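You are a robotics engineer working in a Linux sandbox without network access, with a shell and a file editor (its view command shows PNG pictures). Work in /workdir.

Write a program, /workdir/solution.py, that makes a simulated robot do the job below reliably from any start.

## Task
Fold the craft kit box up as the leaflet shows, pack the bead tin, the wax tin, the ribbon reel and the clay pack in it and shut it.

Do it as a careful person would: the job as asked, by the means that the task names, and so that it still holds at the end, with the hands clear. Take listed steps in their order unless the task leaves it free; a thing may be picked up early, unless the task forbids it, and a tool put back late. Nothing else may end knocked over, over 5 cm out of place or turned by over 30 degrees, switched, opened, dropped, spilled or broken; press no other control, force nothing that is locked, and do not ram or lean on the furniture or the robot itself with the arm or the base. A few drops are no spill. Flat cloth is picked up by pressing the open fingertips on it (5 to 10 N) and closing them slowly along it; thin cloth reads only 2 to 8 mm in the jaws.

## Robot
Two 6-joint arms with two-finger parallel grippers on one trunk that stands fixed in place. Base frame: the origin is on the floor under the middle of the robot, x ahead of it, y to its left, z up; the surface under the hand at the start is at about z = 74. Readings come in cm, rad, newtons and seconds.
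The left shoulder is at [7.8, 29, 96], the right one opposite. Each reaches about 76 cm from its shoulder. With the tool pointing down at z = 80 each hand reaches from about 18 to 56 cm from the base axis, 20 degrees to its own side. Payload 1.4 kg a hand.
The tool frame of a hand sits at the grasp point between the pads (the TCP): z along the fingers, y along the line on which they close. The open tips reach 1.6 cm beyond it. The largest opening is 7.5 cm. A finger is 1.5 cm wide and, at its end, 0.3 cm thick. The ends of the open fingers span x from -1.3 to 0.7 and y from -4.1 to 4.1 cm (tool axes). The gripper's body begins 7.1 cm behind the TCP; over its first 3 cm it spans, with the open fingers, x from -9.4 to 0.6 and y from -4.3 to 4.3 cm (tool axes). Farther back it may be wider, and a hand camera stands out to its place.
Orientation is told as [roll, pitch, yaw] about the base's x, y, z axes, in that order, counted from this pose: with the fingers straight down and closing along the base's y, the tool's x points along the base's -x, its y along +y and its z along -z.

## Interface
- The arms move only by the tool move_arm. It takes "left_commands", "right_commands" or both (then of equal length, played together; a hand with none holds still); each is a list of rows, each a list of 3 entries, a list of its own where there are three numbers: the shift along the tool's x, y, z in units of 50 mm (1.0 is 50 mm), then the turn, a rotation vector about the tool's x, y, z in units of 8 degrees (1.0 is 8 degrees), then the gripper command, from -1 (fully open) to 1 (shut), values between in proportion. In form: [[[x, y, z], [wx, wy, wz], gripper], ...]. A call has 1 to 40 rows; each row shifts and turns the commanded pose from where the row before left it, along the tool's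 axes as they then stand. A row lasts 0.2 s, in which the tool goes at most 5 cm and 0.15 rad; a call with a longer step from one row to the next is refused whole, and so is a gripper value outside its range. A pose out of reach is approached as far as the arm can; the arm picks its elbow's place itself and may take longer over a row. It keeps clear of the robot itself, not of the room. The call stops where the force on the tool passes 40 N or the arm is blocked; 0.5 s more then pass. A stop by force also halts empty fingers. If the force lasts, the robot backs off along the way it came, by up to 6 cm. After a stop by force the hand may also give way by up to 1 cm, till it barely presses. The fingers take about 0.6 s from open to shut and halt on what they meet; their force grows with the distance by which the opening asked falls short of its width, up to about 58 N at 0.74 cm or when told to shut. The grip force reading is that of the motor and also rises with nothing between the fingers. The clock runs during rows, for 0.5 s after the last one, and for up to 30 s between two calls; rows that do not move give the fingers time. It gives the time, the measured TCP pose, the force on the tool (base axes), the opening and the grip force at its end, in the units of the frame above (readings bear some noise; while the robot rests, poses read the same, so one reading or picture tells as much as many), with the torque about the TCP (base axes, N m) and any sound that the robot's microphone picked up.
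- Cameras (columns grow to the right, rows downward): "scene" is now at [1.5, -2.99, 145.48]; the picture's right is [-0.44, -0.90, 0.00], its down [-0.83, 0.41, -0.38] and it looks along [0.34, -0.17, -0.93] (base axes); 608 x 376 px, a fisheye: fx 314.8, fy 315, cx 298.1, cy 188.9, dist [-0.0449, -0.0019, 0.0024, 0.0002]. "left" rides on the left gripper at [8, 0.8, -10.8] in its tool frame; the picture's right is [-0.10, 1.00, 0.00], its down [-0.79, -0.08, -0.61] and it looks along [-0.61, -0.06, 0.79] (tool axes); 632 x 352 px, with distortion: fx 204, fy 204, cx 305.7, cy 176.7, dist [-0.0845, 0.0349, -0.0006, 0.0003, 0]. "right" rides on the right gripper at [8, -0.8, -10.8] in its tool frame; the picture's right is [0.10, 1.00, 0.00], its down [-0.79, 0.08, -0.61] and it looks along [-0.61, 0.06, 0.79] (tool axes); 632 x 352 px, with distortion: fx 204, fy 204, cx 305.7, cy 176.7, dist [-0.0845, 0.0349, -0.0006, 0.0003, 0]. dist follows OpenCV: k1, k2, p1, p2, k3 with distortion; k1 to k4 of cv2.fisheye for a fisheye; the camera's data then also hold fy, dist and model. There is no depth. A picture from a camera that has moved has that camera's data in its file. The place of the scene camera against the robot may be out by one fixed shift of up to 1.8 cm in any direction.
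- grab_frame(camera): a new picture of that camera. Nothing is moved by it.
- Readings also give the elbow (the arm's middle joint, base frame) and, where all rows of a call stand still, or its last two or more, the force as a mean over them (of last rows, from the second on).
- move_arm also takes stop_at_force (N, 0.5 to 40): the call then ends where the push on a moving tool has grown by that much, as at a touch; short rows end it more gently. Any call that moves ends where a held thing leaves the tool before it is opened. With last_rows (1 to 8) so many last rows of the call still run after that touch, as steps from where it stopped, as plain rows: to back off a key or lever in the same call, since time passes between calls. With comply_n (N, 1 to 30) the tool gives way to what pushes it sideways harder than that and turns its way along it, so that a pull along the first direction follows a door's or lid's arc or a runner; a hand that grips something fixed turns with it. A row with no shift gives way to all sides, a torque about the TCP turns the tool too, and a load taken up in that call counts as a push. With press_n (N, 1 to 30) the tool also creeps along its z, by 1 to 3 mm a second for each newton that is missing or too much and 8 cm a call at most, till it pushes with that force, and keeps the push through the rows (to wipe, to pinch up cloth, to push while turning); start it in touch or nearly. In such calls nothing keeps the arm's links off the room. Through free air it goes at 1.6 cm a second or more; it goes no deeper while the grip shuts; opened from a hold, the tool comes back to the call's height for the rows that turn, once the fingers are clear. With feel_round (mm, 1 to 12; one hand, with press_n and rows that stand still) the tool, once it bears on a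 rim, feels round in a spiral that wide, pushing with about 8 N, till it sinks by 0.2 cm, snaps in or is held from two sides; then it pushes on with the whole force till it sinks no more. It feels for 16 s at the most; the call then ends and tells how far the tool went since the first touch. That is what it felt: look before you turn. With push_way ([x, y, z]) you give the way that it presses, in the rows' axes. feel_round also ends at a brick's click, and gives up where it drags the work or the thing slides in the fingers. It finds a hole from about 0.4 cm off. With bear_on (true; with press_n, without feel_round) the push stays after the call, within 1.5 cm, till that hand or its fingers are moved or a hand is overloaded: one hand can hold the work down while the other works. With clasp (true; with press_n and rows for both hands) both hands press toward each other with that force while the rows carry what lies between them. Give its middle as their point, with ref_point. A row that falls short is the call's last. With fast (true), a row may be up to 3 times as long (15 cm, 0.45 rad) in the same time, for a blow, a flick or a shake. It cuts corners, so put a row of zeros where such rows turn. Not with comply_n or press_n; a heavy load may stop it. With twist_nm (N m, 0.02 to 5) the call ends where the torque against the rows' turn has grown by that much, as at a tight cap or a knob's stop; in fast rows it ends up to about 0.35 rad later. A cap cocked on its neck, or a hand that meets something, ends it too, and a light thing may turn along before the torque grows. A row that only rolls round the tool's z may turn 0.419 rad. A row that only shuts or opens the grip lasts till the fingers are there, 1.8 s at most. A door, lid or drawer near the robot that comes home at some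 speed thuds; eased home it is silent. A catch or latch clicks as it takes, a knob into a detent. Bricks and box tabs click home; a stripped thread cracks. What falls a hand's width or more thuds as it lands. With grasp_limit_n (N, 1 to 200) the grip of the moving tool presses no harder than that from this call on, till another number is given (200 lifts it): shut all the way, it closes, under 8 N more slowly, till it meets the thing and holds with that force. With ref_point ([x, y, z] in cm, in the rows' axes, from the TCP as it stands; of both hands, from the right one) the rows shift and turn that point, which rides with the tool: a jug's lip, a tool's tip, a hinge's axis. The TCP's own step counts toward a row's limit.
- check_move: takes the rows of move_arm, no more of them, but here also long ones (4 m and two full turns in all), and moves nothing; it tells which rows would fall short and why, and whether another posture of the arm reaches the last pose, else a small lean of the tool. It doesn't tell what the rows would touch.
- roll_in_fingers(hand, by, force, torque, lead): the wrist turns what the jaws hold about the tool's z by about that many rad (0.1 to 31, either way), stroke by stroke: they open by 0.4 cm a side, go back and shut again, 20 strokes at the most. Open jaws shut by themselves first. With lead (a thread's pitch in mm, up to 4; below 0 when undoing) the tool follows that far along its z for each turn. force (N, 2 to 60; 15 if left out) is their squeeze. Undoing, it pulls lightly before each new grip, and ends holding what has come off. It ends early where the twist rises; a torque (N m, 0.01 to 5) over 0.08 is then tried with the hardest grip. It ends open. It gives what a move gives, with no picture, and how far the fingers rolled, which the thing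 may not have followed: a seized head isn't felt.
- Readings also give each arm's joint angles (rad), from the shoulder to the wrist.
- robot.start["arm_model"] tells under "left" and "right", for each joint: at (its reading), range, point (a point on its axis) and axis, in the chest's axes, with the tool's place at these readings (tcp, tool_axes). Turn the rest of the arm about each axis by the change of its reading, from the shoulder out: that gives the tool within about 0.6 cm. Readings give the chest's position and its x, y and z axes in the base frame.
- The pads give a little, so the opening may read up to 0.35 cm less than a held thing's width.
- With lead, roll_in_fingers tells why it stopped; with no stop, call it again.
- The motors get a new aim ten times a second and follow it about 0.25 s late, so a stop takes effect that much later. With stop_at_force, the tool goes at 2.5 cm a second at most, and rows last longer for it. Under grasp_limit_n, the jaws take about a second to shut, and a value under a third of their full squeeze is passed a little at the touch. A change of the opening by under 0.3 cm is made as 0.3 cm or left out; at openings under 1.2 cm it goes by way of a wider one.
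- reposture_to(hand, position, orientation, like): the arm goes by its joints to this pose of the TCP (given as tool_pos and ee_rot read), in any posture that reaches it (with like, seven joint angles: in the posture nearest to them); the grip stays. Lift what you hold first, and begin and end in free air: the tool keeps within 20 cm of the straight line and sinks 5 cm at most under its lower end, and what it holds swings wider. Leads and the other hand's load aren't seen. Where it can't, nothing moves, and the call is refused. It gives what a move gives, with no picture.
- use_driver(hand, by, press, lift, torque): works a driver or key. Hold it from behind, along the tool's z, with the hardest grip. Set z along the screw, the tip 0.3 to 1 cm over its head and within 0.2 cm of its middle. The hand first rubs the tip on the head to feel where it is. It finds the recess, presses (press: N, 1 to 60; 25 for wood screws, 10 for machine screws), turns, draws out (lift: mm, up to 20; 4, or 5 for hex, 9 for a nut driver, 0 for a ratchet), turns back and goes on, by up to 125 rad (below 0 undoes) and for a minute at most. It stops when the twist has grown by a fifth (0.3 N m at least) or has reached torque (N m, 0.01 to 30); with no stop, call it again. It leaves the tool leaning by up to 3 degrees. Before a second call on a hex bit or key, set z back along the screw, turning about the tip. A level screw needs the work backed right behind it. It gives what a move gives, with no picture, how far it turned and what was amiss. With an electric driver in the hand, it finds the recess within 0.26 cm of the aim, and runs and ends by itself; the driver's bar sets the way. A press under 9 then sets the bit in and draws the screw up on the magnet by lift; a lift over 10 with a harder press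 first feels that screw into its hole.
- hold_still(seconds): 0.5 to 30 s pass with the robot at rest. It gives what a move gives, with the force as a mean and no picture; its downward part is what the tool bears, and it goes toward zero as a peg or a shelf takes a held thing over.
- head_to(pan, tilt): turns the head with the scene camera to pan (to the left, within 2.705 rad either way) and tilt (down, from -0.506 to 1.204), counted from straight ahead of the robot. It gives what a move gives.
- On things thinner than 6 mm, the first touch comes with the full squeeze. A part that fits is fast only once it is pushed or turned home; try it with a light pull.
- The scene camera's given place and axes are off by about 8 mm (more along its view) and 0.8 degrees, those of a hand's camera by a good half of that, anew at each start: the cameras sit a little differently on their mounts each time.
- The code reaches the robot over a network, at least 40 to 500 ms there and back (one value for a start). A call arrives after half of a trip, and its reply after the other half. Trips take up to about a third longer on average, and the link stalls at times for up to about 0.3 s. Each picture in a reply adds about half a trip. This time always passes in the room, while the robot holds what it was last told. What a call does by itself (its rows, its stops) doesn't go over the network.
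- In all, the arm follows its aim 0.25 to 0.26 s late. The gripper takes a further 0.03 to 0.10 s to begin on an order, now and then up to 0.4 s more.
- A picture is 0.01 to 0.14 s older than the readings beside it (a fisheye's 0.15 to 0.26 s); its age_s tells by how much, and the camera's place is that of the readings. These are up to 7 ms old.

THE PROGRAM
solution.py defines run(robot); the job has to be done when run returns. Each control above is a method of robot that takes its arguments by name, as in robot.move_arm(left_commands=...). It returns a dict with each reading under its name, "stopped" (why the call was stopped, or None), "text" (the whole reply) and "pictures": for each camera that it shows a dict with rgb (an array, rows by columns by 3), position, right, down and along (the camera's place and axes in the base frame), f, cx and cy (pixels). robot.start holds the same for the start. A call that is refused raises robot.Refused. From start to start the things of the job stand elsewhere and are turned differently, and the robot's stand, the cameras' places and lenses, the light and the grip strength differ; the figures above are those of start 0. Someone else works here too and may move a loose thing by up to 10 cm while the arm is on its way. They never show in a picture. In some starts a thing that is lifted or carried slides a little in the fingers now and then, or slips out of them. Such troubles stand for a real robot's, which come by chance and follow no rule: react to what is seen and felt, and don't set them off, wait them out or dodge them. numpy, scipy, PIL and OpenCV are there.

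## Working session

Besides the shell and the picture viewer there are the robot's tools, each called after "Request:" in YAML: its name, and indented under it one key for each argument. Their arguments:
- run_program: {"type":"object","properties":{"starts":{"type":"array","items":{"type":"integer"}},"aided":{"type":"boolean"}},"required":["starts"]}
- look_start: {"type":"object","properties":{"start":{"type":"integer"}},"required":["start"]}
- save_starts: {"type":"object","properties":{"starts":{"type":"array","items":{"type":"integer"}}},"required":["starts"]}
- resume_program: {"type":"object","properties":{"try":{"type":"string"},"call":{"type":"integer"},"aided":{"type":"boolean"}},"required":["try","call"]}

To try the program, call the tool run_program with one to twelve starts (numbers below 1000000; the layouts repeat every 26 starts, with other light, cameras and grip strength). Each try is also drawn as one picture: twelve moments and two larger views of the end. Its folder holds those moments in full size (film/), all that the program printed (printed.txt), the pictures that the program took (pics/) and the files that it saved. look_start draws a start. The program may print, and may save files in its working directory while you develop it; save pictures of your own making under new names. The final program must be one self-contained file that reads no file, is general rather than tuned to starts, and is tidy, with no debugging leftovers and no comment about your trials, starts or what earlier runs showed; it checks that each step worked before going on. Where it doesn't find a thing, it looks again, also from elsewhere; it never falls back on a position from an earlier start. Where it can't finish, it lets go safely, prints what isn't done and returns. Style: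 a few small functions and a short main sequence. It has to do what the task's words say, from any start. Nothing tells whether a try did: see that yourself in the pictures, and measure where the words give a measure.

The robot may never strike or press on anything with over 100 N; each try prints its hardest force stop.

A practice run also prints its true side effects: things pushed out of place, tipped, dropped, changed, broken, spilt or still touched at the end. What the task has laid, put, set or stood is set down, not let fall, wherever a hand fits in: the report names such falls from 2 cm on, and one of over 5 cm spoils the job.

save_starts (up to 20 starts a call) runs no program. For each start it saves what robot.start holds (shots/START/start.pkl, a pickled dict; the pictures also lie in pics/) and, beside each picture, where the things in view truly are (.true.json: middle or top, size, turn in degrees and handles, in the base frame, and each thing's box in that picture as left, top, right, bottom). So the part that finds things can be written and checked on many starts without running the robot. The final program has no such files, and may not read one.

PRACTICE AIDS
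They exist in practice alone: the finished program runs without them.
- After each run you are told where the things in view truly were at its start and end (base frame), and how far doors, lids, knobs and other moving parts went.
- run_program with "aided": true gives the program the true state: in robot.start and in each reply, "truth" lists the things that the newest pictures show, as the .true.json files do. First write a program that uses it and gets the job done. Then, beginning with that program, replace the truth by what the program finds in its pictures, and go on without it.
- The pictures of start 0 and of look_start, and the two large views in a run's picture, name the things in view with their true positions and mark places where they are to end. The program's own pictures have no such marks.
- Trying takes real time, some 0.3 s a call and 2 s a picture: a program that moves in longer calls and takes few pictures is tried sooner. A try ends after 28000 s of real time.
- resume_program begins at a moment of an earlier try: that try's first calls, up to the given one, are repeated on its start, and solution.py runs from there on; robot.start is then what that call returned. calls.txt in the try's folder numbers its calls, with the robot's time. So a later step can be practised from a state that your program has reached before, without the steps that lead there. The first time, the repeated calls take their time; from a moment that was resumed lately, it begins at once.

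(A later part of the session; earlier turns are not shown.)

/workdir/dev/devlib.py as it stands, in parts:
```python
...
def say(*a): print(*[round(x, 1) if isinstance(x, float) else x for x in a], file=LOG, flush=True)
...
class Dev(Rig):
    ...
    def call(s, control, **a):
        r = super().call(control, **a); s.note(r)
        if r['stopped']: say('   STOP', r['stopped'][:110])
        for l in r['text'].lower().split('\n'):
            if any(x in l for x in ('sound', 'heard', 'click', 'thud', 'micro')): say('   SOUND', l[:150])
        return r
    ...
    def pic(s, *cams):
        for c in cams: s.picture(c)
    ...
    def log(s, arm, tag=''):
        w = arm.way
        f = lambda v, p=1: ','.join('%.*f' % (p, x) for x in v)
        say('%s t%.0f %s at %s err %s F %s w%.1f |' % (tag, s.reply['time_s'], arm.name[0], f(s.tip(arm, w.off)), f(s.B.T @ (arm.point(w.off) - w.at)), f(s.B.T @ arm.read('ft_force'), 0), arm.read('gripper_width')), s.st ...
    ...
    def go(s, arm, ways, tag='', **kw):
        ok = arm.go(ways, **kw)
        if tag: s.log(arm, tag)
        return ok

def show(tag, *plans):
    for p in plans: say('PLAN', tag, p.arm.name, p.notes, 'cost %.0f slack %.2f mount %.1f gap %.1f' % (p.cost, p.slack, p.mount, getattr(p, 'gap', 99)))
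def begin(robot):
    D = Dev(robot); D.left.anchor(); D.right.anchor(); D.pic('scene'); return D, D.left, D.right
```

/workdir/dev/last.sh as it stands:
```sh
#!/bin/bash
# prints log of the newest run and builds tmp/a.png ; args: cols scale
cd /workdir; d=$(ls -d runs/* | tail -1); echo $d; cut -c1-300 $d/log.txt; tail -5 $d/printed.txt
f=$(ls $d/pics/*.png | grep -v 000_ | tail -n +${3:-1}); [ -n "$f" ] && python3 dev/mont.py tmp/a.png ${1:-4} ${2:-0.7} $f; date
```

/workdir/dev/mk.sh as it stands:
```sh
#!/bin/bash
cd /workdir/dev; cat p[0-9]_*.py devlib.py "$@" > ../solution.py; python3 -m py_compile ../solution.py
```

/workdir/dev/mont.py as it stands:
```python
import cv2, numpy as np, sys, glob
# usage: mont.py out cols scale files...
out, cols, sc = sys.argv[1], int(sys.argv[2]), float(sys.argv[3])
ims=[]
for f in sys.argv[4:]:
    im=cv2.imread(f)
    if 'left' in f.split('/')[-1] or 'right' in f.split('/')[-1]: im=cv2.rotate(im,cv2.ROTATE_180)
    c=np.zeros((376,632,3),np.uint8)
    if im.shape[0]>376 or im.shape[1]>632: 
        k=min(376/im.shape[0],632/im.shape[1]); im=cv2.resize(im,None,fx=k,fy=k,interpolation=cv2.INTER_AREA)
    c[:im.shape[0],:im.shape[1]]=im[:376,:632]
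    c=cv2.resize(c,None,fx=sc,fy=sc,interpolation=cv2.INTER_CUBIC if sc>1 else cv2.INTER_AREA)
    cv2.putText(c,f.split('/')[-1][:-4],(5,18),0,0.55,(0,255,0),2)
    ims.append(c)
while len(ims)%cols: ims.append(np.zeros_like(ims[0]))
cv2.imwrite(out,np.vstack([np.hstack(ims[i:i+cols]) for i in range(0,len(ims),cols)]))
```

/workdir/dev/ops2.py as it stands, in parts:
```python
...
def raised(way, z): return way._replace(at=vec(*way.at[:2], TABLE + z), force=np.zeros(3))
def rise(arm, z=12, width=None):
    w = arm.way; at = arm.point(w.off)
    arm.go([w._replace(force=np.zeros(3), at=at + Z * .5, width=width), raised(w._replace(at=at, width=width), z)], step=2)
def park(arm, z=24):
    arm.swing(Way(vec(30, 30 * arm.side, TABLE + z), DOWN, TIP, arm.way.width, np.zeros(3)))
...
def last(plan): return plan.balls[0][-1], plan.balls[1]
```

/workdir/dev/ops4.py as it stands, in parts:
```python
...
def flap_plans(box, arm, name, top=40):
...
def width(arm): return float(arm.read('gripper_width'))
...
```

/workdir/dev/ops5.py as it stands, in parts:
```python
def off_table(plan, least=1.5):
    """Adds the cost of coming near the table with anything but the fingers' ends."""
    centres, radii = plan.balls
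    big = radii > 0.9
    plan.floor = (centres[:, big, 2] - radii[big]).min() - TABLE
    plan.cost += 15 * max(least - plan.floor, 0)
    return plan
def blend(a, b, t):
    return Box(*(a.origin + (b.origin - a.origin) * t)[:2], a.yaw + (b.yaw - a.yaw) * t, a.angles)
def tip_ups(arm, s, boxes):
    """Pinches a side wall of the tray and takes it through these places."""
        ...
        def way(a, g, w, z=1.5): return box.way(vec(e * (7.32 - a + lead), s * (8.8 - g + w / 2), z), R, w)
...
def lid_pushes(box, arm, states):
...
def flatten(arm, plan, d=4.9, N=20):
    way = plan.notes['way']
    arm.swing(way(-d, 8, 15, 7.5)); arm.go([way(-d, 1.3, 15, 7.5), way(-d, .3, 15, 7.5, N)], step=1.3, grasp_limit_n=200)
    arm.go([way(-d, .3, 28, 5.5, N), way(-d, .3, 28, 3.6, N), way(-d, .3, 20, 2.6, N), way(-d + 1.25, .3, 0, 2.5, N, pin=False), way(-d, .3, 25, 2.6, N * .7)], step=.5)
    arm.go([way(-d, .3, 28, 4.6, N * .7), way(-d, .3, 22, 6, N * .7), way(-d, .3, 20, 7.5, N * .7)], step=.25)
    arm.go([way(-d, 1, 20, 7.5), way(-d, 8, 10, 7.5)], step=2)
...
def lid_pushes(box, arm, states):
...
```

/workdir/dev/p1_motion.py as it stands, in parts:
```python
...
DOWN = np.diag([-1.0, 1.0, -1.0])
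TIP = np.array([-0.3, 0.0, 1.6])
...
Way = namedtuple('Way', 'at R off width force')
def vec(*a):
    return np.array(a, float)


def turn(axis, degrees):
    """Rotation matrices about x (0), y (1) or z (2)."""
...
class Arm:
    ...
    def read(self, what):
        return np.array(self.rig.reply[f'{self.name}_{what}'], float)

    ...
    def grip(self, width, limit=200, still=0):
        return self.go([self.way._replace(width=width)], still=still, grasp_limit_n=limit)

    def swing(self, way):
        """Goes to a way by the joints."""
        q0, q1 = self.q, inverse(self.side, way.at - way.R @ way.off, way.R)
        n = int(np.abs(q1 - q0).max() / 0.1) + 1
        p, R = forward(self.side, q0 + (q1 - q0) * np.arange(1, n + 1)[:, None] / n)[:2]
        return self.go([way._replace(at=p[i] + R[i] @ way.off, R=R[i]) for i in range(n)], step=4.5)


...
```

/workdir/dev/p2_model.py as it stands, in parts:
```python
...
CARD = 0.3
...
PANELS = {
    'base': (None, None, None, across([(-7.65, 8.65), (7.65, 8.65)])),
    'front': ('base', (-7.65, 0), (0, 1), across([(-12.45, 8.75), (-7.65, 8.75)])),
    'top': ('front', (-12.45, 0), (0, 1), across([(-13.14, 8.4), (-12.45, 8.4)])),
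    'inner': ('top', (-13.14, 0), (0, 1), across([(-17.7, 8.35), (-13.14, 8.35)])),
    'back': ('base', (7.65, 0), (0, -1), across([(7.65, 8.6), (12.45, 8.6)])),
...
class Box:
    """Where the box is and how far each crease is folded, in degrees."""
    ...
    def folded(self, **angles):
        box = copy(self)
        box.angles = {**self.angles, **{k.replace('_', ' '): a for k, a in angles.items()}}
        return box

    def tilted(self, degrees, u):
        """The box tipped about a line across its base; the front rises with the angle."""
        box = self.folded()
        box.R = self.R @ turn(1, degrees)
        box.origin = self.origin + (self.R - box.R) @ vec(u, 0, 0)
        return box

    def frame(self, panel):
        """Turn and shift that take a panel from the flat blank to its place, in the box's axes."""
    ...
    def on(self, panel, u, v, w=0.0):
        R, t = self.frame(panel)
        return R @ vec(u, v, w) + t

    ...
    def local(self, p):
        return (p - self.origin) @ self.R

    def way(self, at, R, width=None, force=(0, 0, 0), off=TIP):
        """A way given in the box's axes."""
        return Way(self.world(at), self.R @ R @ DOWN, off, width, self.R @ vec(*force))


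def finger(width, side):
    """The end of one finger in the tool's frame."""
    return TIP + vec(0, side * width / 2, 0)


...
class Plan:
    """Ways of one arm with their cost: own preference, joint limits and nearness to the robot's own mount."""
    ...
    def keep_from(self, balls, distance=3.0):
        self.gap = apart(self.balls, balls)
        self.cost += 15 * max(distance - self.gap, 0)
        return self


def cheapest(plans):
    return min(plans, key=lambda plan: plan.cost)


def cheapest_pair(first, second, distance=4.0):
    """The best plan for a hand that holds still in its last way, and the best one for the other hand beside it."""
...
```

```bash
cd /workdir
grep -n " 9[23][0-9]\.[0-9] s" runs/033*/calls.txt | tr '\n' ';'
cat > dev/ops6.py <<'E'
def lid_hooks(box, arm, states, r=4.6):
    for flip in (1, -1):
        for slant in range(-40, 41, 10):
            R = turn(1, 37) @ turn(0, slant) @ turn(2, 90 * flip); ways = []
            for back, lid, w, force in states:
                b = box.folded(back=back, lid=lid)
                ways.append(box.way(b.on('lid', 12.45 + r, 0, -.4), R, w, b.frame('lid')[0] @ vec(0, 0, force), finger(w, flip)))
            first = ways[0]._replace(at=ways[0].at + box.R @ vec(3, 0, 0))
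            yield off_table(Plan(arm, [first._replace(at=first.at + box.R @ vec(8, 0, 8)), first] + ways, abs(slant) * .1, flip=flip, slant=slant))
def tuck_pushes(box, arm, points):
    for flip in (1, -1):
        for lean in (50, 45):
            for slant in range(-40, 41, 10):
                R = turn(1, -lean) @ turn(0, slant) @ turn(2, 90 * flip)
                yield off_table(Plan(arm, [box.way(vec(u, 0, z), R, 0, (F, 0, 0)) for u, z, F in points], abs(slant) * .2 + (50 - lean) * .3, flip=flip, slant=slant, lean=lean))
def corner_grips(box, arm):
    for flip in (1, -1):
        for slant in (30, 40):
            R = turn(0, slant) @ turn(2, 90 * flip); at = vec(-7.3, -4.5, 3.0); back = R @ Z
            yield Plan(arm, [box.way(at + 6 * back, R, 3), box.way(at, R, 3)], -slant * .1, flip=flip, slant=slant)
E
cat > dev/e32.py <<'E'
def run(robot):
    D, L, R = begin(robot); D.pic('left')
    p = cheapest(flap_plans(D.box, L, 'tuck')); way = p.notes['way']; d = 2.5; N = 22; th = 29; Lg = 3.95
    L.swing(way(-d, 7, -2, 7.5)); L.go([way(-d, 1.3, -2, 7.5), way(3.75 - d, .15, -2, 7.5, N, pin=False)], step=1.3, grasp_limit_n=200)
    D.go(L, [way(3.75 - d, .15, -2, 4.4, N, pin=False)], 'sq', step=9, still=3, grasp_limit_n=16)
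    x = -2.0
    for t, w in ((10, 4.2), (20, 3.5), (30, 3.3)):
        D.go(L, [way(x, .3, t, w, N, side=3)], 't%d' % t, step=.5)
        if D.box.angles['tuck'] > 85: break
    L.go([way(x, .3, 20, 7.5, N / 2)], step=1, grasp_limit_n=200); D.go(L, [way(x, 1, 20, 7.5), way(x, 7, 0, 7.5)], 'out', step=2)
    for name in ('right wing', 'left wing'):
        flatten(L, cheapest(flap_plans(D.box, L, name))); D.log(L, name)
    park(L); D.pic('scene')
    box = D.box; up = box.tilted(box.angles['back'], 7.65); end = Box(37, 10, 42)
    p = cheapest(tip_ups(L, 1, [up, blend(box, end, .5).tilted(18, 7.65), end])); show('down', p)
    L.swing(raised(p.ways[0], 16)); L.go(p.ways[:3], step=1.5); L.grip(0); D.log(L, 'held')
    L.go(p.ways[3:]); L.grip(4); rise(L, 22); park(L); D.pic('scene'); D.log(L, 'free')
    box = D.box; e = box.angles['back']
    states = [(e, 0, 0), (45, 0, .5), (60, 0, .7), (75, 0, 1), (89, 0, 1), (90, 15, 1.5), (90, 30, 1.5), (90, 45, 1.5), (90, 58, 1.5)]
    h, w = cheapest_pair(corner_grips(box, R), lid_pushes(box, L, states), 2); show('close', w, h)
    R.swing(raised(h.ways[0], 14)); R.go(h.ways); R.grip(0, 40); D.log(R, 'hold')
    L.swing(w.ways[0]); L.go(w.ways[1:2])
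    D.go(L, w.ways[2:], 'creased'); D.go(L, w.ways[-2:3:-1], 'back')
    L.go([L.way._replace(at=L.way.at + box.R @ vec(4, 0, 4), force=0 * Z)]); D.pic('scene'); D.log(L, 'off')
E
dev/mk.sh ops2.py ops3.py ops4.py ops5.py ops6.py e32.py
```

```text
420:420 921.6 s move_arm;421:421 922.4 s reposture_to;422:422 926.9 s move_arm;423:423 928.4 s reposture_to;424:424 930.2 s move_arm;425:425 932.2 s move_arm;426:426 932.5 s grab_frame;427:427 933.5 s move_arm;428:428 936.5 s move_arm;
```

Request:
resume_program:
  try: "runs/033_start0"
  call: 426
  aided: true

```text
start 0: the program ran to its end; ended at 1045 s after 42 calls; force stops 0; side effects: kit box front is still touched; kit box inner is still touched; picture: runs/041_start0/film.png
truly, at the start (base frame, cm): craft kit box middle [37.7, 16.8, 74.1], turned -98.0 degrees; bead tin middle [58.1, -12.1, 75.3], turned 171.0 degrees; craft kit box inside top [37.9, 16.8, 74.3], turned -98.0 degrees; wax tin middle [48.6, -10.6, 75.3], turned 171.0 degrees; ribbon reel middle [56.5, -21.6, 75.3], turned 171.0 degrees; clay pack middle [47.0, -20.1, 75.3], turned 171.0 degrees; craft kit box front wall middle [27.7, 18.3, 74.1], turned to -0.0 degrees (shut 90.0, open 0.0); craft kit box wall top middle [25.0, 18.6, 74.1], turned to -0.0 degrees (shut 90.0, open 0.0); craft kit box right front ear middle [26.0, 7.3, 74.1], turned to -0.0 degrees (shut 90.0, open 0.0); craft kit box inner wall middle [22.3, 19.0, 74.1], turned to -0.0 degrees (shut 90.0, open 0.0); craft kit box right side middle [36.2, 5.9, 74.1], turned to 0.0 degrees (shut 90.0, open 0.0); supplies tray middle [52.6, -16.1, 74.5], turned 171.0 degrees; craft kit box left front ear middle [29.1, 29.2, 74.1], turned to -0.0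 degrees (shut 90.0, open 0.0); craft kit box left side middle [39.3, 27.8, 74.1], turned to 0.0 degrees (shut 90.0, open 0.0); craft kit box back wall middle [47.7, 15.4, 74.1], turned to -0.0 degrees (shut 90.0, open 0.0); craft kit box right back ear middle [46.1, 4.5, 74.1], turned to 0.0 degrees (shut 90.0, open 0.0)
truly, at the end (base frame, cm): craft kit box middle [36.2, 11.1, 74.2], turned -47.0 degrees; craft kit box inside top [36.3, 11.3, 74.3], turned -47.0 degrees; wax tin middle [48.6, -10.6, 75.3], turned 171.0 degrees; clay pack middle [47.0, -20.1, 75.3], turned 171.0 degrees; craft kit box right front ear middle [34.9, 1.9, 76.6], turned to 89.8 degrees (shut 90.0, open 0.0); craft kit box lid flap middle [48.6, 22.9, 92.2], turned to 40.0 degrees (shut 90.0, open 0.0); craft kit box wall top middle [30.9, 6.1, 79.0], turned to 80.9 degrees (shut 90.0, open 0.0); craft kit box inner wall middle [31.1, 6.3, 76.7], turned to 99.6 degrees (shut 90.0, open 0.0); craft kit box front wall middle [30.7, 5.9, 76.6], turned to 90.3 degrees (shut 90.0, open 0.0); craft kit box right side middle [42.2, 4.8, 76.6], turned to 88.9 degrees (shut 90.0, open 0.0); craft kit box lid middle [46.6, 21.0, 83.9], turned to 18.1 degrees (shut 90.0, open 0.0); craft kit box left lid wing middle [40.0, 25.8, 85.0], turned to 95.4 degrees (shut 90.0, open 0.0); craft kit box right back ear middle [45.7, 11.9, 76.6], turned to 87.4 degrees (shut 90.0, open 0.0); craft kit box left side middle [30.3, 17.4, 76.6], turned to 91.6 degrees (shut 90.0, open 0.0); craft kit box right lid wing middle [51.0, 14.2, 85.0], turned to 97.6 degrees (shut 90.0, open 0.0); craft kit box back wall middle [43.0, 17.6, 75.9], turned to 44.9 degrees (shut 90.0, open 0.0)
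truly, parts that move: craft kit box front wall turns from 90 (shut) to 0 (open) degrees: -0 at the start, -0 to 90.4 on the way, 90.3 at the end; craft kit box wall top turns from 90 (shut) to 0 (open) degrees: -0 at the start, -0 to 80.9 on the way, 80.9 at the end; craft kit box right front ear turns from 90 (shut) to 0 (open) degrees: -0 at the start, -0 to 89.9 on the way, 89.8 at the end; craft kit box inner wall turns from 90 (shut) to 0 (open) degrees: -0 at the start, -0 to 99.6 on the way, 99.6 at the end; craft kit box right side turns from 90 (shut) to 0 (open) degrees: 0 at the start, 0 to 88.9 on the way, 88.9 at the end; craft kit box left front ear turns from 90 (shut) to 0 (open) degrees: -0 at the start, -0 to -0 on the way, -0 at the end; craft kit box left side turns from 90 (shut) to 0 (open) degrees: 0 at the start, 0 to 91.6 on the way, 91.6 at the end; craft kit box back wall turns from 90 (shut) to 0 (open) degrees: -0 at the start, -0 to 90.5 on the way, 44.9 at the end
```

```bash
cd /workdir; dev/last.sh 3 1 3; tail -1 $(ls -d runs/* | tail -1)/calls.txt
```

```text
runs/041_start0
sq t944 l at 26.4,-0.1,-0.4 err -0.2,-0.1,-0.5 F 1,-0,23 w4.5 | box 24.3 18.2 78.1 y9 t31 tk39 lw86 rw72 B31 lbe88 rbe86 LS90 RS89 T81
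t10 t945 l at 23.8,-0.1,-0.0 err 0.4,-0.2,-0.3 F 6,-0,18 w4.3 | box 24.3 18.2 78.1 y9 t31 tk55
t20 t947 l at 23.6,-0.2,0.1 err 0.3,-0.3,-0.2 F 6,1,18 w3.6 | box 24.3 18.2 78.1 y9 t31 tk76
   STOP stopped in row 5 (left hand): the arm was blocked (hand on something outside); the commanded pose is now the m
t30 t950 l at 25.8,-0.1,1.9 err 0.2,0.1,0.2 F 0,1,2 w3.4 | box 24.3 18.2 78.1 y9 t31 tk87
out t954 l at 25.3,-0.3,7.2 err 1.6,-0.4,0.2 F -1,1,0 w7.5 | box 23.9 18.1 78.1 y9 t31 tk45
right wing t974 l at 20.1,-3.6,7.8 err 0.2,-0.3,-0.2 F 1,0,-1 w7.5 | box 23.9 18.1 78.1 y9 t31 rw98 rfe90
left wing t993 l at 19.6,3.4,7.8 err -0.3,0.1,-0.2 F 0,-0,-1 w7.5 | box 23.9 18.1 78.1 y9 t31 lw96
PLAN down left {'u': 2, 'slant': 10} cost 2 slack 0.35 mount 3.9 gap 99.0
held t1001 l at 2.4,8.6,4.3 err -0.4,-0.0,-0.3 F -1,2,1 w0.2 | box 24.5 18.1 78.1 y13 t31 LS91 I98 F90
free t1013 l at 8.1,18.3,24.2 err -0.1,0.2,0.2 F -1,-0,-1 w4.0 | box 36.4 11.1 74.1 y43 t0 B32 LS92
PLAN close left {'v': 3, 'pitch': 0, 'yaw': 0, 'roll': -15} cost 2 slack 0.25 mount 9.5 gap 5.8
PLAN close right {'flip': 1, 'slant': 40} cost -4 slack 0.25 mount 12.9 gap 99.0
hold t1023 r at -7.3,-4.5,2.9 err 0.0,-0.0,-0.1 F -1,0,2 w0.9 | box 36.4 11.1 74.2 y43 t0 I100
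creased t1037 l at 1.7,0.7,12.4 err 3.0,-2.1,1.1 F 6,1,4 w0.0 | box 36.1 11.1 74.1 y44 t0 tk39 L41 B90
back t1042 l at 17.9,2.7,14.4 err -0.6,0.1,0.0 F -1,0,-1 w0.0 | box 36.2 11.1 74.2 y44 t0 tk40 L19 rbe87
off t1044 l at 22.4,2.8,18.5 err -0.1,-0.0,0.1 F -2,2,-0 w0.0 | box 36.2 11.1 74.2 y43 t0 L18 lw95 B45
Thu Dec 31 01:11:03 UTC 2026
468 1044.8 s grab_frame
```

```bash
cd /workdir; d=$(ls -d runs/* | tail -1); ls $d/film; python3 dev/mont.py tmp/a.png 3 1 $(ls $d/film/*.png | tail -6)
```

```text
00_653s.png
01_693s.png
02_733s.png
03_772s.png
04_814s.png
05_859s.png
06_935s.png
07_987s.png
08_995s.png
09_1013s.png
10_1045s.png
11_1045s.png
```

View /workdir/tmp/a.png

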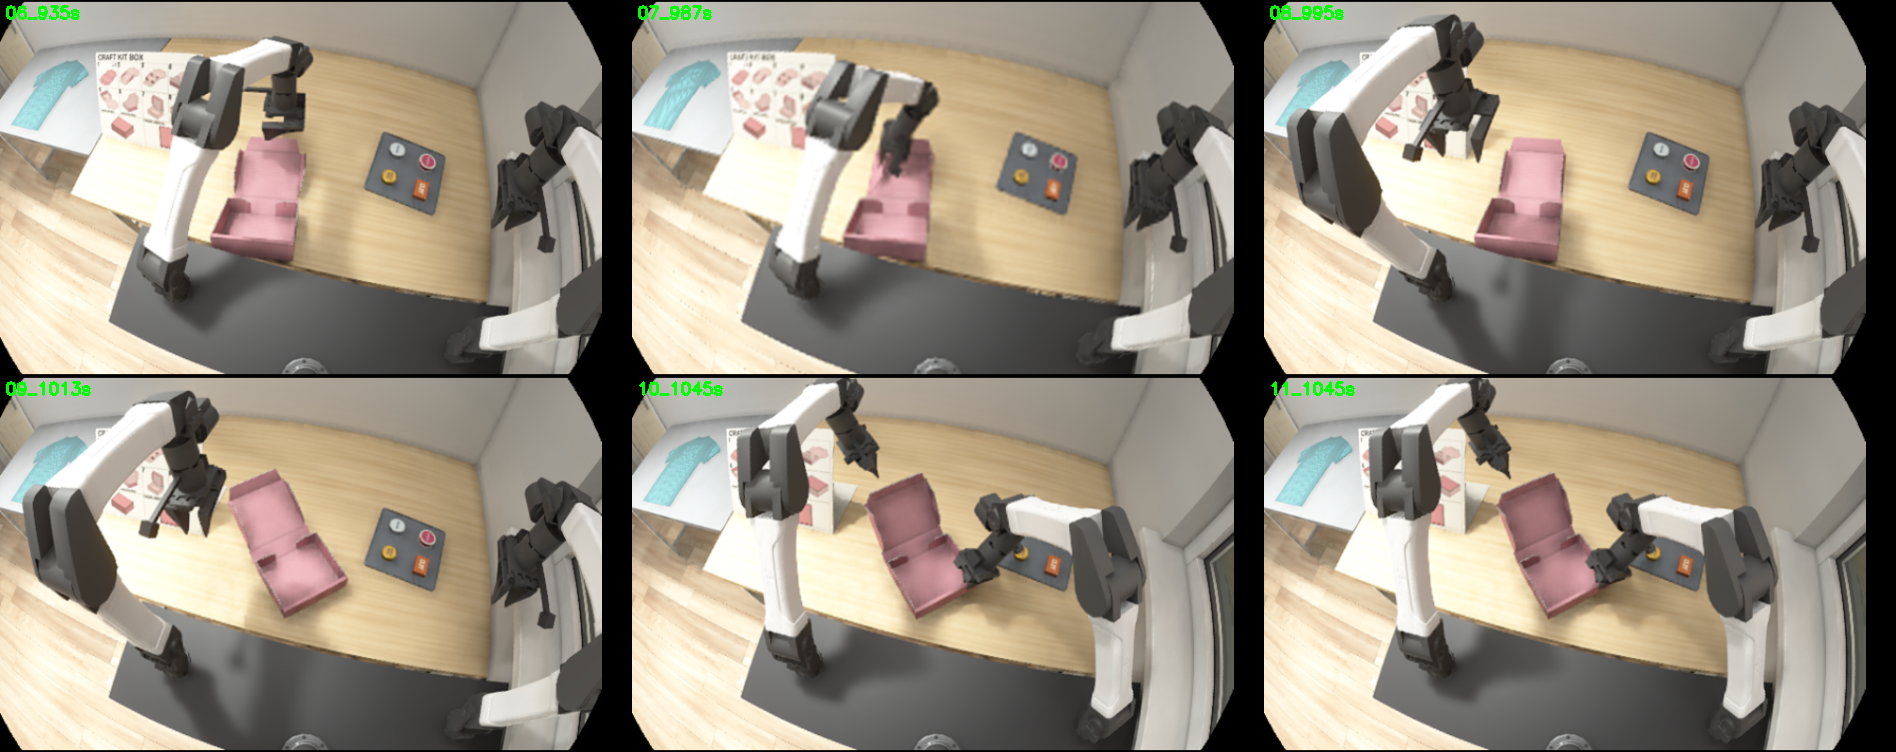

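```bash
cd /workdir; python3 - <<'E'
s=open('dev/p2_model.py').read()
s=s.replace('''    def way(self, at,''','''    def distance(self, points, panels=PANELS):
        """How far points are from the nearest of these panels."""
        points, least = self.local(points), np.inf
        for panel in panels:
            R, t = self.frame(panel)
            outline = np.pad(PANELS[panel][3], ((0, 0), (0, 1)))
            p = (points - t) @ R
            least = np.minimum(least, np.linalg.norm(p - np.clip(p, outline.min(0), outline.max(0)), axis=-1))
        return least - CARD / 2

    def way(self, at,''')
s=s.replace('''

def cheapest(plans)''','''
    def keep_off(self, box, distance=0.7, panels=PANELS, ways=slice(None)):
        self.room = (box.distance(self.balls[0][ways], panels) - self.balls[1]).min()
        self.cost += 30 * max(distance - self.room, 0)
        return self


def cheapest(plans)''')
open('dev/p2_model.py','w').write(s)
s=open('dev/devlib.py').read()
s=s.replace("gap %.1f' % (p.cost, p.slack, p.mount, getattr(p, 'gap', 99)))","gap %.1f room %.1f' % (p.cost, p.slack, p.mount, getattr(p, 'gap', 99), getattr(p, 'room', 99)))")
open('dev/devlib.py','w').write(s)
E
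cat > dev/ops6.py <<'E'
WALLS = [p for p in PANELS if p != 'base']
def carries(box, arm, at, size, yaw, slot):
    heading = np.degrees(np.arctan2(at[1] - 30 * arm.side, at[0] - 6))
    for pitch in range(0, 46, 9):
        for a in ([heading + d for d in (0, -25, 25)] if yaw is None else [yaw + 180 * k for k in (-1, 0, 1)]):
            for b in (0, -90, 90, -20, 20):
                R, S = turn(2, a) @ turn(1, -pitch) @ DOWN, turn(2, b) @ turn(1, -pitch)
                p, q = vec(at[0], at[1], 74.4 + .35 + np.sin(np.radians(pitch))), vec(*slot, .3 + .35 + np.sin(np.radians(pitch)))
                q[:2] += S[:2, 2] * -.5; p[:2] += R[:2, 2] * .5
                ways = [Way(p + Z * z, R, TIP, size + 1, np.zeros(3)) for z in (8, 0)] + [box.way(q + z * Z, S, size + 1) for z in (8, 0)]
                yield off_table(Plan(arm, ways, .1 * pitch + .02 * abs(b), pitch=pitch, a=round(a), b=b).keep_off(box, .5, WALLS))
def lid_hooks(box, arm, states):
    for flip in (1, -1):
        for slant in range(-40, 41, 10):
            ways = []
            for back, lid, r, lean, w, force in states:
                R = turn(1, lean) @ turn(0, slant) @ turn(2, 90 * flip)
                b = box.folded(back=back, lid=lid)
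                ways.append(box.way(b.on('lid', 12.45 + r, 0, -.45), R, w, b.frame('lid')[0] @ vec(0, 0, force), finger(w, flip)))
            first = ways[0]._replace(at=ways[0].at + box.R @ vec(4, 0, -.5))
            yield off_table(Plan(arm, [first._replace(at=first.at + box.R @ vec(3, 0, 9)), first] + ways, abs(slant) * .1, flip=flip, slant=slant))
def tuck_pushes(box, arm, points):
    for flip in (1, -1):
        for slant in range(-30, 31, 10):
            R = turn(1, -28) @ turn(0, slant) @ turn(2, 90 * flip)
            yield off_table(Plan(arm, [box.way(vec(u, 0, z), R, 0, (F, 0, 0)) for u, z, F in points], abs(slant) * .2, flip=flip, slant=slant))
E
cat > dev/e33.py <<'E'
def pack(D, R):
    for name, size, slot in (('bead tin', 4.8, (3.1, 3.5)), ('ribbon reel', 5, (3.1, -3.5)), ('wax tin', 4.2, (-2.7, 3.5)), ('clay pack', 3.8, (-2.5, -3.5))):
        t = D.T[name]; p = cheapest(carries(D.box, R, t['centre'], size, t['yaw'] if 'clay' in name else None, slot)); show(name, p)
        w = p.ways
        R.swing(w[0]._replace(width=7.3)); D.go(R, [w[1]._replace(width=7.3)], 'down', step=1.5)
        R.go([w[1]._replace(width=0)], step=9, still=4, grasp_limit_n=5); say(width(R), R.read('grip_force'))
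        R.go([w[0]._replace(width=0)], step=1.5); R.swing(w[2]._replace(width=0)); D.go(R, [w[3]._replace(width=0, force=-2 * Z)], 'set', step=1.2)
        R.go([w[3]], step=9, still=2); R.go([w[2]], step=1.5); D.pic('right'); say(D.box.local(vec(*D.T[name]['centre'])), D.T[name]['tilt'])
def run(robot):
    D, L, R = begin(robot)
    pack(D, R); park(R); D.pic('scene'); say('CALL', D.reply['time_s'])
    box = D.box; e = box.angles['back']
    states = [(e, 0, 13, 60, 0, 0), (45, 0, 11.5, 55, 0, .5), (60, 0, 10, 48, 0, 1), (75, 2, 8.5, 40, 0, 1.5), (88, 6, 7, 37, 0, 2), (90, 20, 6, 37, 3, 3), (90, 35, 5.2, 37, 6, 3.5), (90, 50, 4.8, 37, 6.3, 4), (90, 66, 4.6, 37, 6, 4), (90, 70, 4.6, 37, 5.8, 5), (90, 80, 4.6, 37, 5.8, 12), (90, 90, 4.6, 37, 5.8, 15)]
    points = [(-10.5, 9, 0), (-9.5, 3.6, 0), (-8.2, 3.6, 0), (-11.5, 4, 0), (-11.5, 7.5, 0), (-9.5, 7.5, 0), (-8.5, 7.2, 2), (-7.5, 6.8, 3.5), (-6.6, 6.4, 4.5), (-5.8, 6.1, 4.5)]
    w = cheapest(lid_hooks(box, L, states)); h = cheapest(p.keep_from(last(w)) for p in tuck_pushes(box, R, points)); show('close', w, h)
    R.swing(raised(h.ways[0], 14)); D.go(R, h.ways[:3], 'stop')
    L.swing(w.ways[0]); D.go(L, w.ways[1:2], 'under')
    for k in range(2, 11): D.go(L, [w.ways[k]], str(states[k - 2]))
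    for k in range(3, 10):
        D.go(R, [h.ways[k]], str(points[k]))
        if k in (4, 9): D.pic('right')
    for k in range(11, 13): D.go(L, [w.ways[k]], str(states[k - 2]))
    D.pic('right'); D.go(R, [h.ways[4]], 'away'); D.go(L, w.ways[13:], 'home'); D.pic('right')
    L.grip(7); rise(L, 16); D.log(L, 'off'); D.pic('right'); rise(R, 18); park(L); park(R); D.call('hold_still', seconds=10); D.pic('scene'); D.log(L, 'end')
E
dev/mk.sh ops2.py ops3.py ops4.py ops5.py ops6.py e33.py; grep " 101[0-9]\.[0-9] s" runs/041*/calls.txt | tr '\n' ';'
```

```text
458 1012.9 s move_arm;459 1013.1 s grab_frame;460 1018.0 s move_arm;
```

Request:
resume_program:
  try: "runs/041_start0"
  call: 459
  aided: true

```text
start 0: the program ran to its end; ended at 1197 s after 88 calls; force stops 0; side effects: none; picture: runs/042_start0/film.png
truly, at the start (base frame, cm): craft kit box middle [37.7, 16.8, 74.1], turned -98.0 degrees; bead tin middle [58.1, -12.1, 75.3], turned 171.0 degrees; craft kit box inside top [37.9, 16.8, 74.3], turned -98.0 degrees; wax tin middle [48.6, -10.6, 75.3], turned 171.0 degrees; ribbon reel middle [56.5, -21.6, 75.3], turned 171.0 degrees; clay pack middle [47.0, -20.1, 75.3], turned 171.0 degrees; craft kit box front wall middle [27.7, 18.3, 74.1], turned to -0.0 degrees (shut 90.0, open 0.0); craft kit box wall top middle [25.0, 18.6, 74.1], turned to -0.0 degrees (shut 90.0, open 0.0); craft kit box right front ear middle [26.0, 7.3, 74.1], turned to -0.0 degrees (shut 90.0, open 0.0); craft kit box inner wall middle [22.3, 19.0, 74.1], turned to -0.0 degrees (shut 90.0, open 0.0); craft kit box right side middle [36.2, 5.9, 74.1], turned to 0.0 degrees (shut 90.0, open 0.0); supplies tray middle [52.6, -16.1, 74.5],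 turned 171.0 degrees; craft kit box left front ear middle [29.1, 29.2, 74.1], turned to -0.0 degrees (shut 90.0, open 0.0); craft kit box left side middle [39.3, 27.8, 74.1], turned to 0.0 degrees (shut 90.0, open 0.0); craft kit box back wall middle [47.7, 15.4, 74.1], turned to -0.0 degrees (shut 90.0, open 0.0); craft kit box right back ear middle [46.1, 4.5, 74.1], turned to 0.0 degrees (shut 90.0, open 0.0)
truly, at the end (base frame, cm): craft kit box middle [36.6, 12.0, 74.1], turned -47.0 degrees; bead tin middle [35.8, 15.5, 75.2], turned -145.0 degrees; craft kit box inside top [36.7, 12.1, 74.3], turned -47.0 degrees; wax tin middle [52.4, -14.2, 75.3], turned 171.0 degrees; ribbon reel middle [40.6, 10.6, 75.2], turned -175.0 degrees; clay pack middle [36.6, 6.8, 75.2], turned -136.0 degrees; craft kit box left lid wing middle [43.8, 29.7, 81.9], turned to 94.5 degrees (shut 90.0, open 0.0); craft kit box left side middle [30.7, 18.3, 76.6], turned to 91.6 degrees (shut 90.0, open 0.0); craft kit box left back ear middle [38.0, 21.3, 76.5], turned to 88.3 degrees (shut 90.0, open 0.0); craft kit box lid middle [49.8, 24.2, 80.2], turned to -0.8 degrees (shut 90.0, open 0.0); craft kit box lid flap middle [54.6, 28.8, 85.7], turned to 45.2 degrees (shut 90.0, open 0.0); craft kit box back wall middle [43.7, 18.6, 75.4], turned to 30.9 degrees (shut 90.0, open 0.0); craft kit box wall top middle [31.2, 7.0, 79.0], turned to 80.7 degrees (shut 90.0, open 0.0); craft kit box inner wall middle [31.5, 7.2, 76.7], turned to 98.4 degrees (shut 90.0, open 0.0); box folding leaflet middle [41.9, 54.5, 87.3], turned -126.0 degrees; craft kit box front wall middle [31.0, 6.7, 76.6], turned to 89.5 degrees (shut 90.0, open 0.0)
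truly, parts that move: craft kit box front wall turns from 90 (shut) to 0 (open) degrees: -0 at the start, -0 to 89.5 on the way, 89.5 at the end; craft kit box wall top turns from 90 (shut) to 0 (open) degrees: -0 at the start, -0 to 80.7 on the way, 80.7 at the end; craft kit box right front ear turns from 90 (shut) to 0 (open) degrees: -0 at the start, -0 to 89.6 on the way, 89.6 at the end; craft kit box inner wall turns from 90 (shut) to 0 (open) degrees: -0 at the start, -0 to 98.4 on the way, 98.4 at the end; craft kit box right side turns from 90 (shut) to 0 (open) degrees: 0 at the start, 0 to 88.7 on the way, 88.7 at the end; craft kit box left front ear turns from 90 (shut) to 0 (open) degrees: -0 at the start, -0 to -0 on the way, -0 at the end; craft kit box left side turns from 90 (shut) to 0 (open) degrees: 0 at the start, 0 to 91.6 on the way, 91.6 at the end; craft kit box back wall turns from 90 (shut) to 0 (open) degrees: -0 at the start, -0 to 31.9 on the way, 30.9 at the end
```

```bash
cd /workdir; dev/last.sh 4 0.7 2; tail -1 $(ls -d runs/* | tail -1)/calls.txt
```

```text
runs/042_start0
PLAN bead tin right {'pitch': 18, 'a': 19, 'b': 20} cost 2 slack 0.25 mount 11.4 gap 99.0 room 0.7
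down t1021 r at 0.1,-31.5,1.1 err -0.1,0.3,0.1 F 0,0,1 w7.3 | box 36.4 11.1 74.1 y43 t0 lw96 LS92 lbe88 tk45 B32 T81 I98 rw98 F90 RS89 rfe90 rbe86
4.7 9.3
set t1033 r at 2.1,3.7,0.8 err -1.1,0.2,-0.1 F -3,1,6 w4.7 | box 36.4 11.1 74.1 y43 t0 
[2.  3.2 1.2] 0
PLAN ribbon reel right {'pitch': 18, 'a': 9, 'b': -20} cost 2 slack 0.39 mount 10.2 gap 99.0 room 0.7
down t1043 r at -8.6,-37.6,1.0 err -0.3,-0.1,-0.1 F -0,-0,1 w7.2 | box 36.6 11.2 74.1 y44 t0 
5.0 6.1
set t1054 r at 2.5,-3.3,0.9 err -0.8,0.3,-0.1 F -0,-0,6 w5.0 | box 36.6 11.2 74.1 y44 t0 
[ 2.1 -3.6  1.2] 0
PLAN wax tin right {'pitch': 9, 'a': 24, 'b': -20} cost 2 slack 0.37 mount 2.6 gap 99.0 room 0.5
down t1063 r at -6.4,-24.6,2.1 err -0.2,-0.3,1.2 F 0,0,10 w7.2 | box 36.6 11.4 74.1 y43 t0 
0.0 18.3
set t1076 r at -3.3,3.7,0.6 err -0.7,0.2,-0.2 F 1,-0,4 w0.0 | box 36.6 11.4 74.1 y43 t0 
[ -6.2 -29.9   1.3] 0
PLAN clay pack right {'pitch': 9, 'a': -9, 'b': 0} cost 1 slack 0.44 mount 9.7 gap 99.0 room 0.8
down t1086 r at -14.4,-30.7,0.7 err -0.5,-0.0,-0.2 F -1,1,1 w7.3 | box 36.5 11.9 74.1 y43 t0 
3.8 6.0
set t1096 r at -3.2,-3.3,0.6 err -0.8,0.2,-0.2 F 0,-0,5 w3.8 | box 36.5 11.9 74.1 y43 t0 
[-3.5 -3.8  1.2] 0
CALL 1103.9
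PLAN close left {'flip': 1, 'slant': -40} cost 1417 slack -1.14 mount 12.9 gap 99.0 room 99.0
PLAN close right {'flip': -1, 'slant': 30} cost 6 slack 0.54 mount 3.1 gap 7.9 room 99.0
stop t1111 r at -8.1,-0.1,3.4 err 0.2,-0.1,-0.2 F -1,0,1 w0.0 | box 36.6 12.0 74.1 y43 t0 
   STOP stopped in row 12 (left hand): the arm was blocked; the commanded pose is now the measured one
under t1121 l at 32.5,-2.6,31.5 err -0.0,-0.0,0.1 F 1,0,0 w0.0 | box 36.6 12.0 74.1 y43 t0 
   STOP stopped in row 19 (left hand): the arm was blocked (hand on something outside); the commanded pose is now the 
(31.8, 0, 13, 60, 0, 0) t1127 l at 29.3,-2.8,30.7 err 0.1,0.0,-0.0 F 0,1,1 w0.0 | box 36.6 12.0 74.1 y43 t0 
   STOP stopped in row 16 (left hand): the arm was blocked (hand on something outside); the commanded pose is now the 
(45, 0, 11.5, 55, 0, 0.5) t1132 l at 23.9,-1.3,23.5 err -0.0,-0.0,0.0 F 0,1,0 w0.0 | box 36.6 12.0 74.1 y43 t0 
   STOP stopped in row 7 (left hand): the arm was blocked (hand on something outside); the commanded pose is now the m
(60, 0, 10, 48, 0, 1) t1135 l at 21.0,-0.8,21.5 err 0.0,0.0,0.0 F -0,0,0 w0.0 | box 36.6 12.0 74.1 y43 t0 
   STOP stopped in row 12 (left hand): the arm was blocked; the commanded pose is now the measured one
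(75, 2, 8.5, 40, 0, 1.5) t1139 l at 12.3,0.2,15.6 err -0.0,0.0,0.0 F -0,-1,0 w0.0 | box 36.6 12.0 74.1 y43 t0 
(88, 6, 7, 37, 0, 2) t1141 l at 6.3,-0.4,15.2 err -1.3,-0.4,3.3 F 2,-0,1 w0.0 | box 36.6 12.0 74.1 y43 t0 
(90, 20, 6, 37, 3, 3) t1142 l at 5.5,-0.2,15.0 err -0.4,-0.2,4.3 F 2,-0,5 w3.0 | box 36.6 12.0 74.1 y43 t0 
   STOP stopped in row 3 (left hand): the arm was blocked (forearm on something outside); the commanded pose is now th
(90, 35, 5.2, 37, 6, 3.5) t1144 l at 7.8,-1.0,15.4 err 0.1,0.0,0.0 F -0,0,1 w6.0 | box 36.6 12.0 74.1 y43 t0 
   STOP stopped in row 8 (left hand): the arm was blocked (forearm on something outside); the commanded pose is now th
(90, 50, 4.8, 37, 6.3, 4) t1148 l at 8.2,-1.2,15.4 err 0.3,-0.1,0.8 F -0,-0,0 w6.3 | box 36.6 12.0 74.1 y43 t0 
   STOP stopped in row 7 (left hand): the arm was blocked (forearm on something outside); the commanded pose is now th
(90, 66, 4.6, 37, 6, 4) t1151 l at 8.8,-1.5,15.7 err 0.1,0.0,0.1 F -1,-0,1 w6.0 | box 36.6 12.0 74.1 y43 t0 
(-11.5, 4, 0) t1152 r at -11.9,-0.1,3.9 err -0.2,-0.1,-0.1 F -0,0,-1 w0.0 | box 36.6 12.0 74.1 y43 t0 
(-11.5, 7.5, 0) t1154 r at -11.4,-0.2,7.9 err 0.2,-0.2,0.4 F 0,1,-2 w0.0 | box 36.6 12.0 74.1 y43 t0 
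(-9.5, 7.5, 0) t1156 r at -9.4,-0.2,7.8 err 0.3,-0.2,0.3 F -0,1,-0 w0.0 | box 36.6 12.0 74.1 y43 t0 
(-8.5, 7.2, 2) t1157 r at -7.8,-0.3,8.0 err 0.9,-0.3,0.8 F -0,-0,0 w0.0 | box 36.6 12.0 74.1 y43 t0 
(-7.5, 6.8, 3.5) t1158 r at -6.0,-0.5,8.1 err 1.7,-0.5,1.3 F -1,0,0 w0.0 | box 36.6 12.0 74.1 y43 t0 
(-6.6, 6.4, 4.5) t1159 r at -4.5,-0.7,8.1 err 2.2,-0.7,1.7 F -0,-0,1 w0.0 | box 36.6 12.0 74.1 y43 t0 
(-5.8, 6.1, 4.5) t1160 r at -3.6,-0.8,7.9 err 2.3,-0.8,1.8 F -1,-1,1 w0.0 | box 36.6 12.0 74.1 y43 t0 
   STOP stopped in row 8 (left hand): the arm was blocked (forearm on something outside); the commanded pose is now th
(90, 70, 4.6, 37, 5.8, 5) t1164 l at 9.4,-1.8,15.7 err 0.1,0.0,0.1 F -0,-0,0 w6.0 | box 36.6 12.0 74.1 y43 t0 
   STOP stopped in row 7 (left hand): the arm was blocked (forearm on something outside); the commanded pose is now th
(90, 80, 4.6, 37, 5.8, 12) t1167 l at 10.3,-1.7,15.0 err 0.1,0.0,0.1 F -0,-0,1 w5.7 | box 36.6 12.0 74.1 y43 t0 
away t1169 r at -11.9,-0.4,7.9 err -0.3,-0.4,0.4 F 2,-1,-2 w0.0 | box 36.6 12.0 74.1 y43 t0 
   STOP stopped in row 7 (left hand): the arm was blocked (forearm on something outside); the commanded pose is now th
home t1172 l at 11.1,-1.6,14.2 err 0.3,-0.1,0.9 F -0,0,1 w5.7 | box 36.6 12.0 74.1 y43 t0 lw95
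off t1175 l at 11.4,-1.8,16.2 err 0.2,-0.2,0.2 F -0,0,-1 w7.0 | box 36.6 12.0 74.1 y43 t0 lw94 L-1 B31
end t1197 l at 7.3,17.7,24.2 err -0.2,0.1,0.2 F -0,0,-0 w7.0 | box 36.6 12.0 74.1 y43 t0 
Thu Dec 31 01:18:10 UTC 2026
547 1197.0 s grab_frame
```

View /workdir/tmp/a.png

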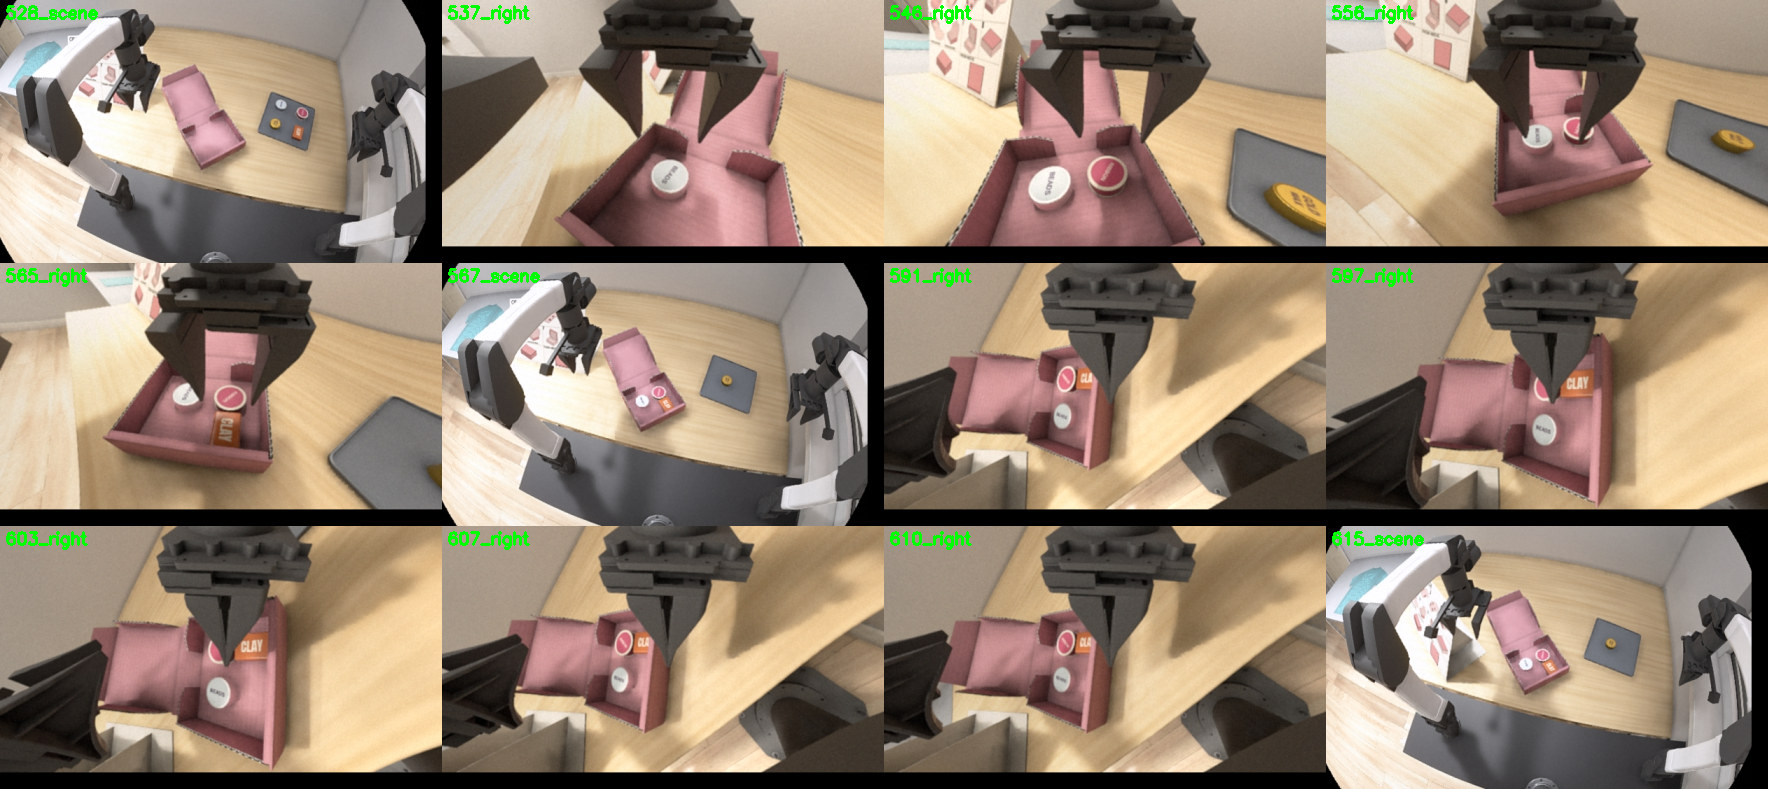

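```bash
cd /workdir; cat >> dev/ops6.py <<'E'
def lid_pushes(box, arm, states):
    for first_pitch in range(0, 41, 10):
        for roll in (0, -15, 15):
            ways = []
            for back, lid, r, force in states:
                R = turn(0, roll * (back + lid < 100)) @ turn(1, -first_pitch * np.interp(back + lid, [45, 100], [1, 0]))
                b = box.folded(back=back, lid=lid)
                ways.append(box.way(b.on('lid', 12.45 + min(r, 14.3), 0, -.15), R, 7, b.frame('lid')[0] @ vec(0, 0, force), vec(.7, 0, 1.6 - 2.4 * (r > 14))))
            first = ways[0]._replace(at=ways[0].at + box.R @ vec(2.5, 0, 0))
            yield off_table(Plan(arm, [first._replace(at=first.at + 9 * Z), first] + ways, first_pitch * .3 + abs(roll), pitch=first_pitch, roll=roll))
E
python3 - <<'E'
s=open('/workdir/dev/e33.py').read()
i=s.index('def run')
s=s[:i]+'''def run(robot):
    D, L, R = begin(robot)
    box = D.box; e = box.angles['back']
    states = [(e, 0, 15, 0), (45, 0, 15, .3), (60, 1, 15, .5), (75, 3, 15, .8), (88, 6, 15, 1), (90, 18, 11.5, 1.5), (90, 32, 8, 2), (90, 45, 4.6, 3.5), (90, 57, 4.2, 4), (90, 67, 4.2, 4), (90, 70, 4.2, 7), (90, 78, 4.2, 14), (90, 90, 4.2, 16)]
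    points = [(-10.5, 9, 0), (-9.5, 3.6, 0), (-8.2, 3.6, 0), (-11.5, 4, 0), (-11.5, 6.8, 0), (-9.5, 6.8, 0), (-8.5, 6.6, 1.5), (-7.5, 6.4, 2.5), (-6.6, 6.2, 3.3), (-5.8, 6.0, 3.5)]
    w = cheapest(lid_pushes(box, L, states)); h = cheapest(p.keep_from(last(w)) for p in tuck_pushes(box, R, points)); show('close', w, h)
    R.swing(raised(h.ways[0], 14)); D.go(R, h.ways[:3], 'stop')
    L.swing(w.ways[0]); D.go(L, w.ways[1:2], 'under')
    for k in range(2, 12): D.go(L, [w.ways[k]], str(states[k - 2]))
    for k in range(3, 10):
        D.go(R, [h.ways[k]], str(points[k]))
        if k in (4, 9): D.pic('right')
    for k in range(12, 14): D.go(L, [w.ways[k]], str(states[k - 2]))
    D.pic('right'); D.go(R, [h.ways[4]], 'away'); D.go(L, w.ways[14:], 'home'); D.pic('right')
    rise(L, 16); D.log(L, 'off'); D.pic('right'); rise(R, 18); park(L); park(R); D.call('hold_still', seconds=10); D.pic('scene'); D.log(L, 'end')
'''
open('/workdir/dev/e34.py','w').write(s)
E
dev/mk.sh ops2.py ops3.py ops4.py ops5.py ops6.py e34.py; grep " 110[0-9]\.[0-9] s" runs/042*/calls.txt | tr '\n' ';'
```

```text
498 1100.0 s grab_frame;499 1103.9 s move_arm;500 1104.1 s grab_frame;501 1108.0 s move_arm;
```

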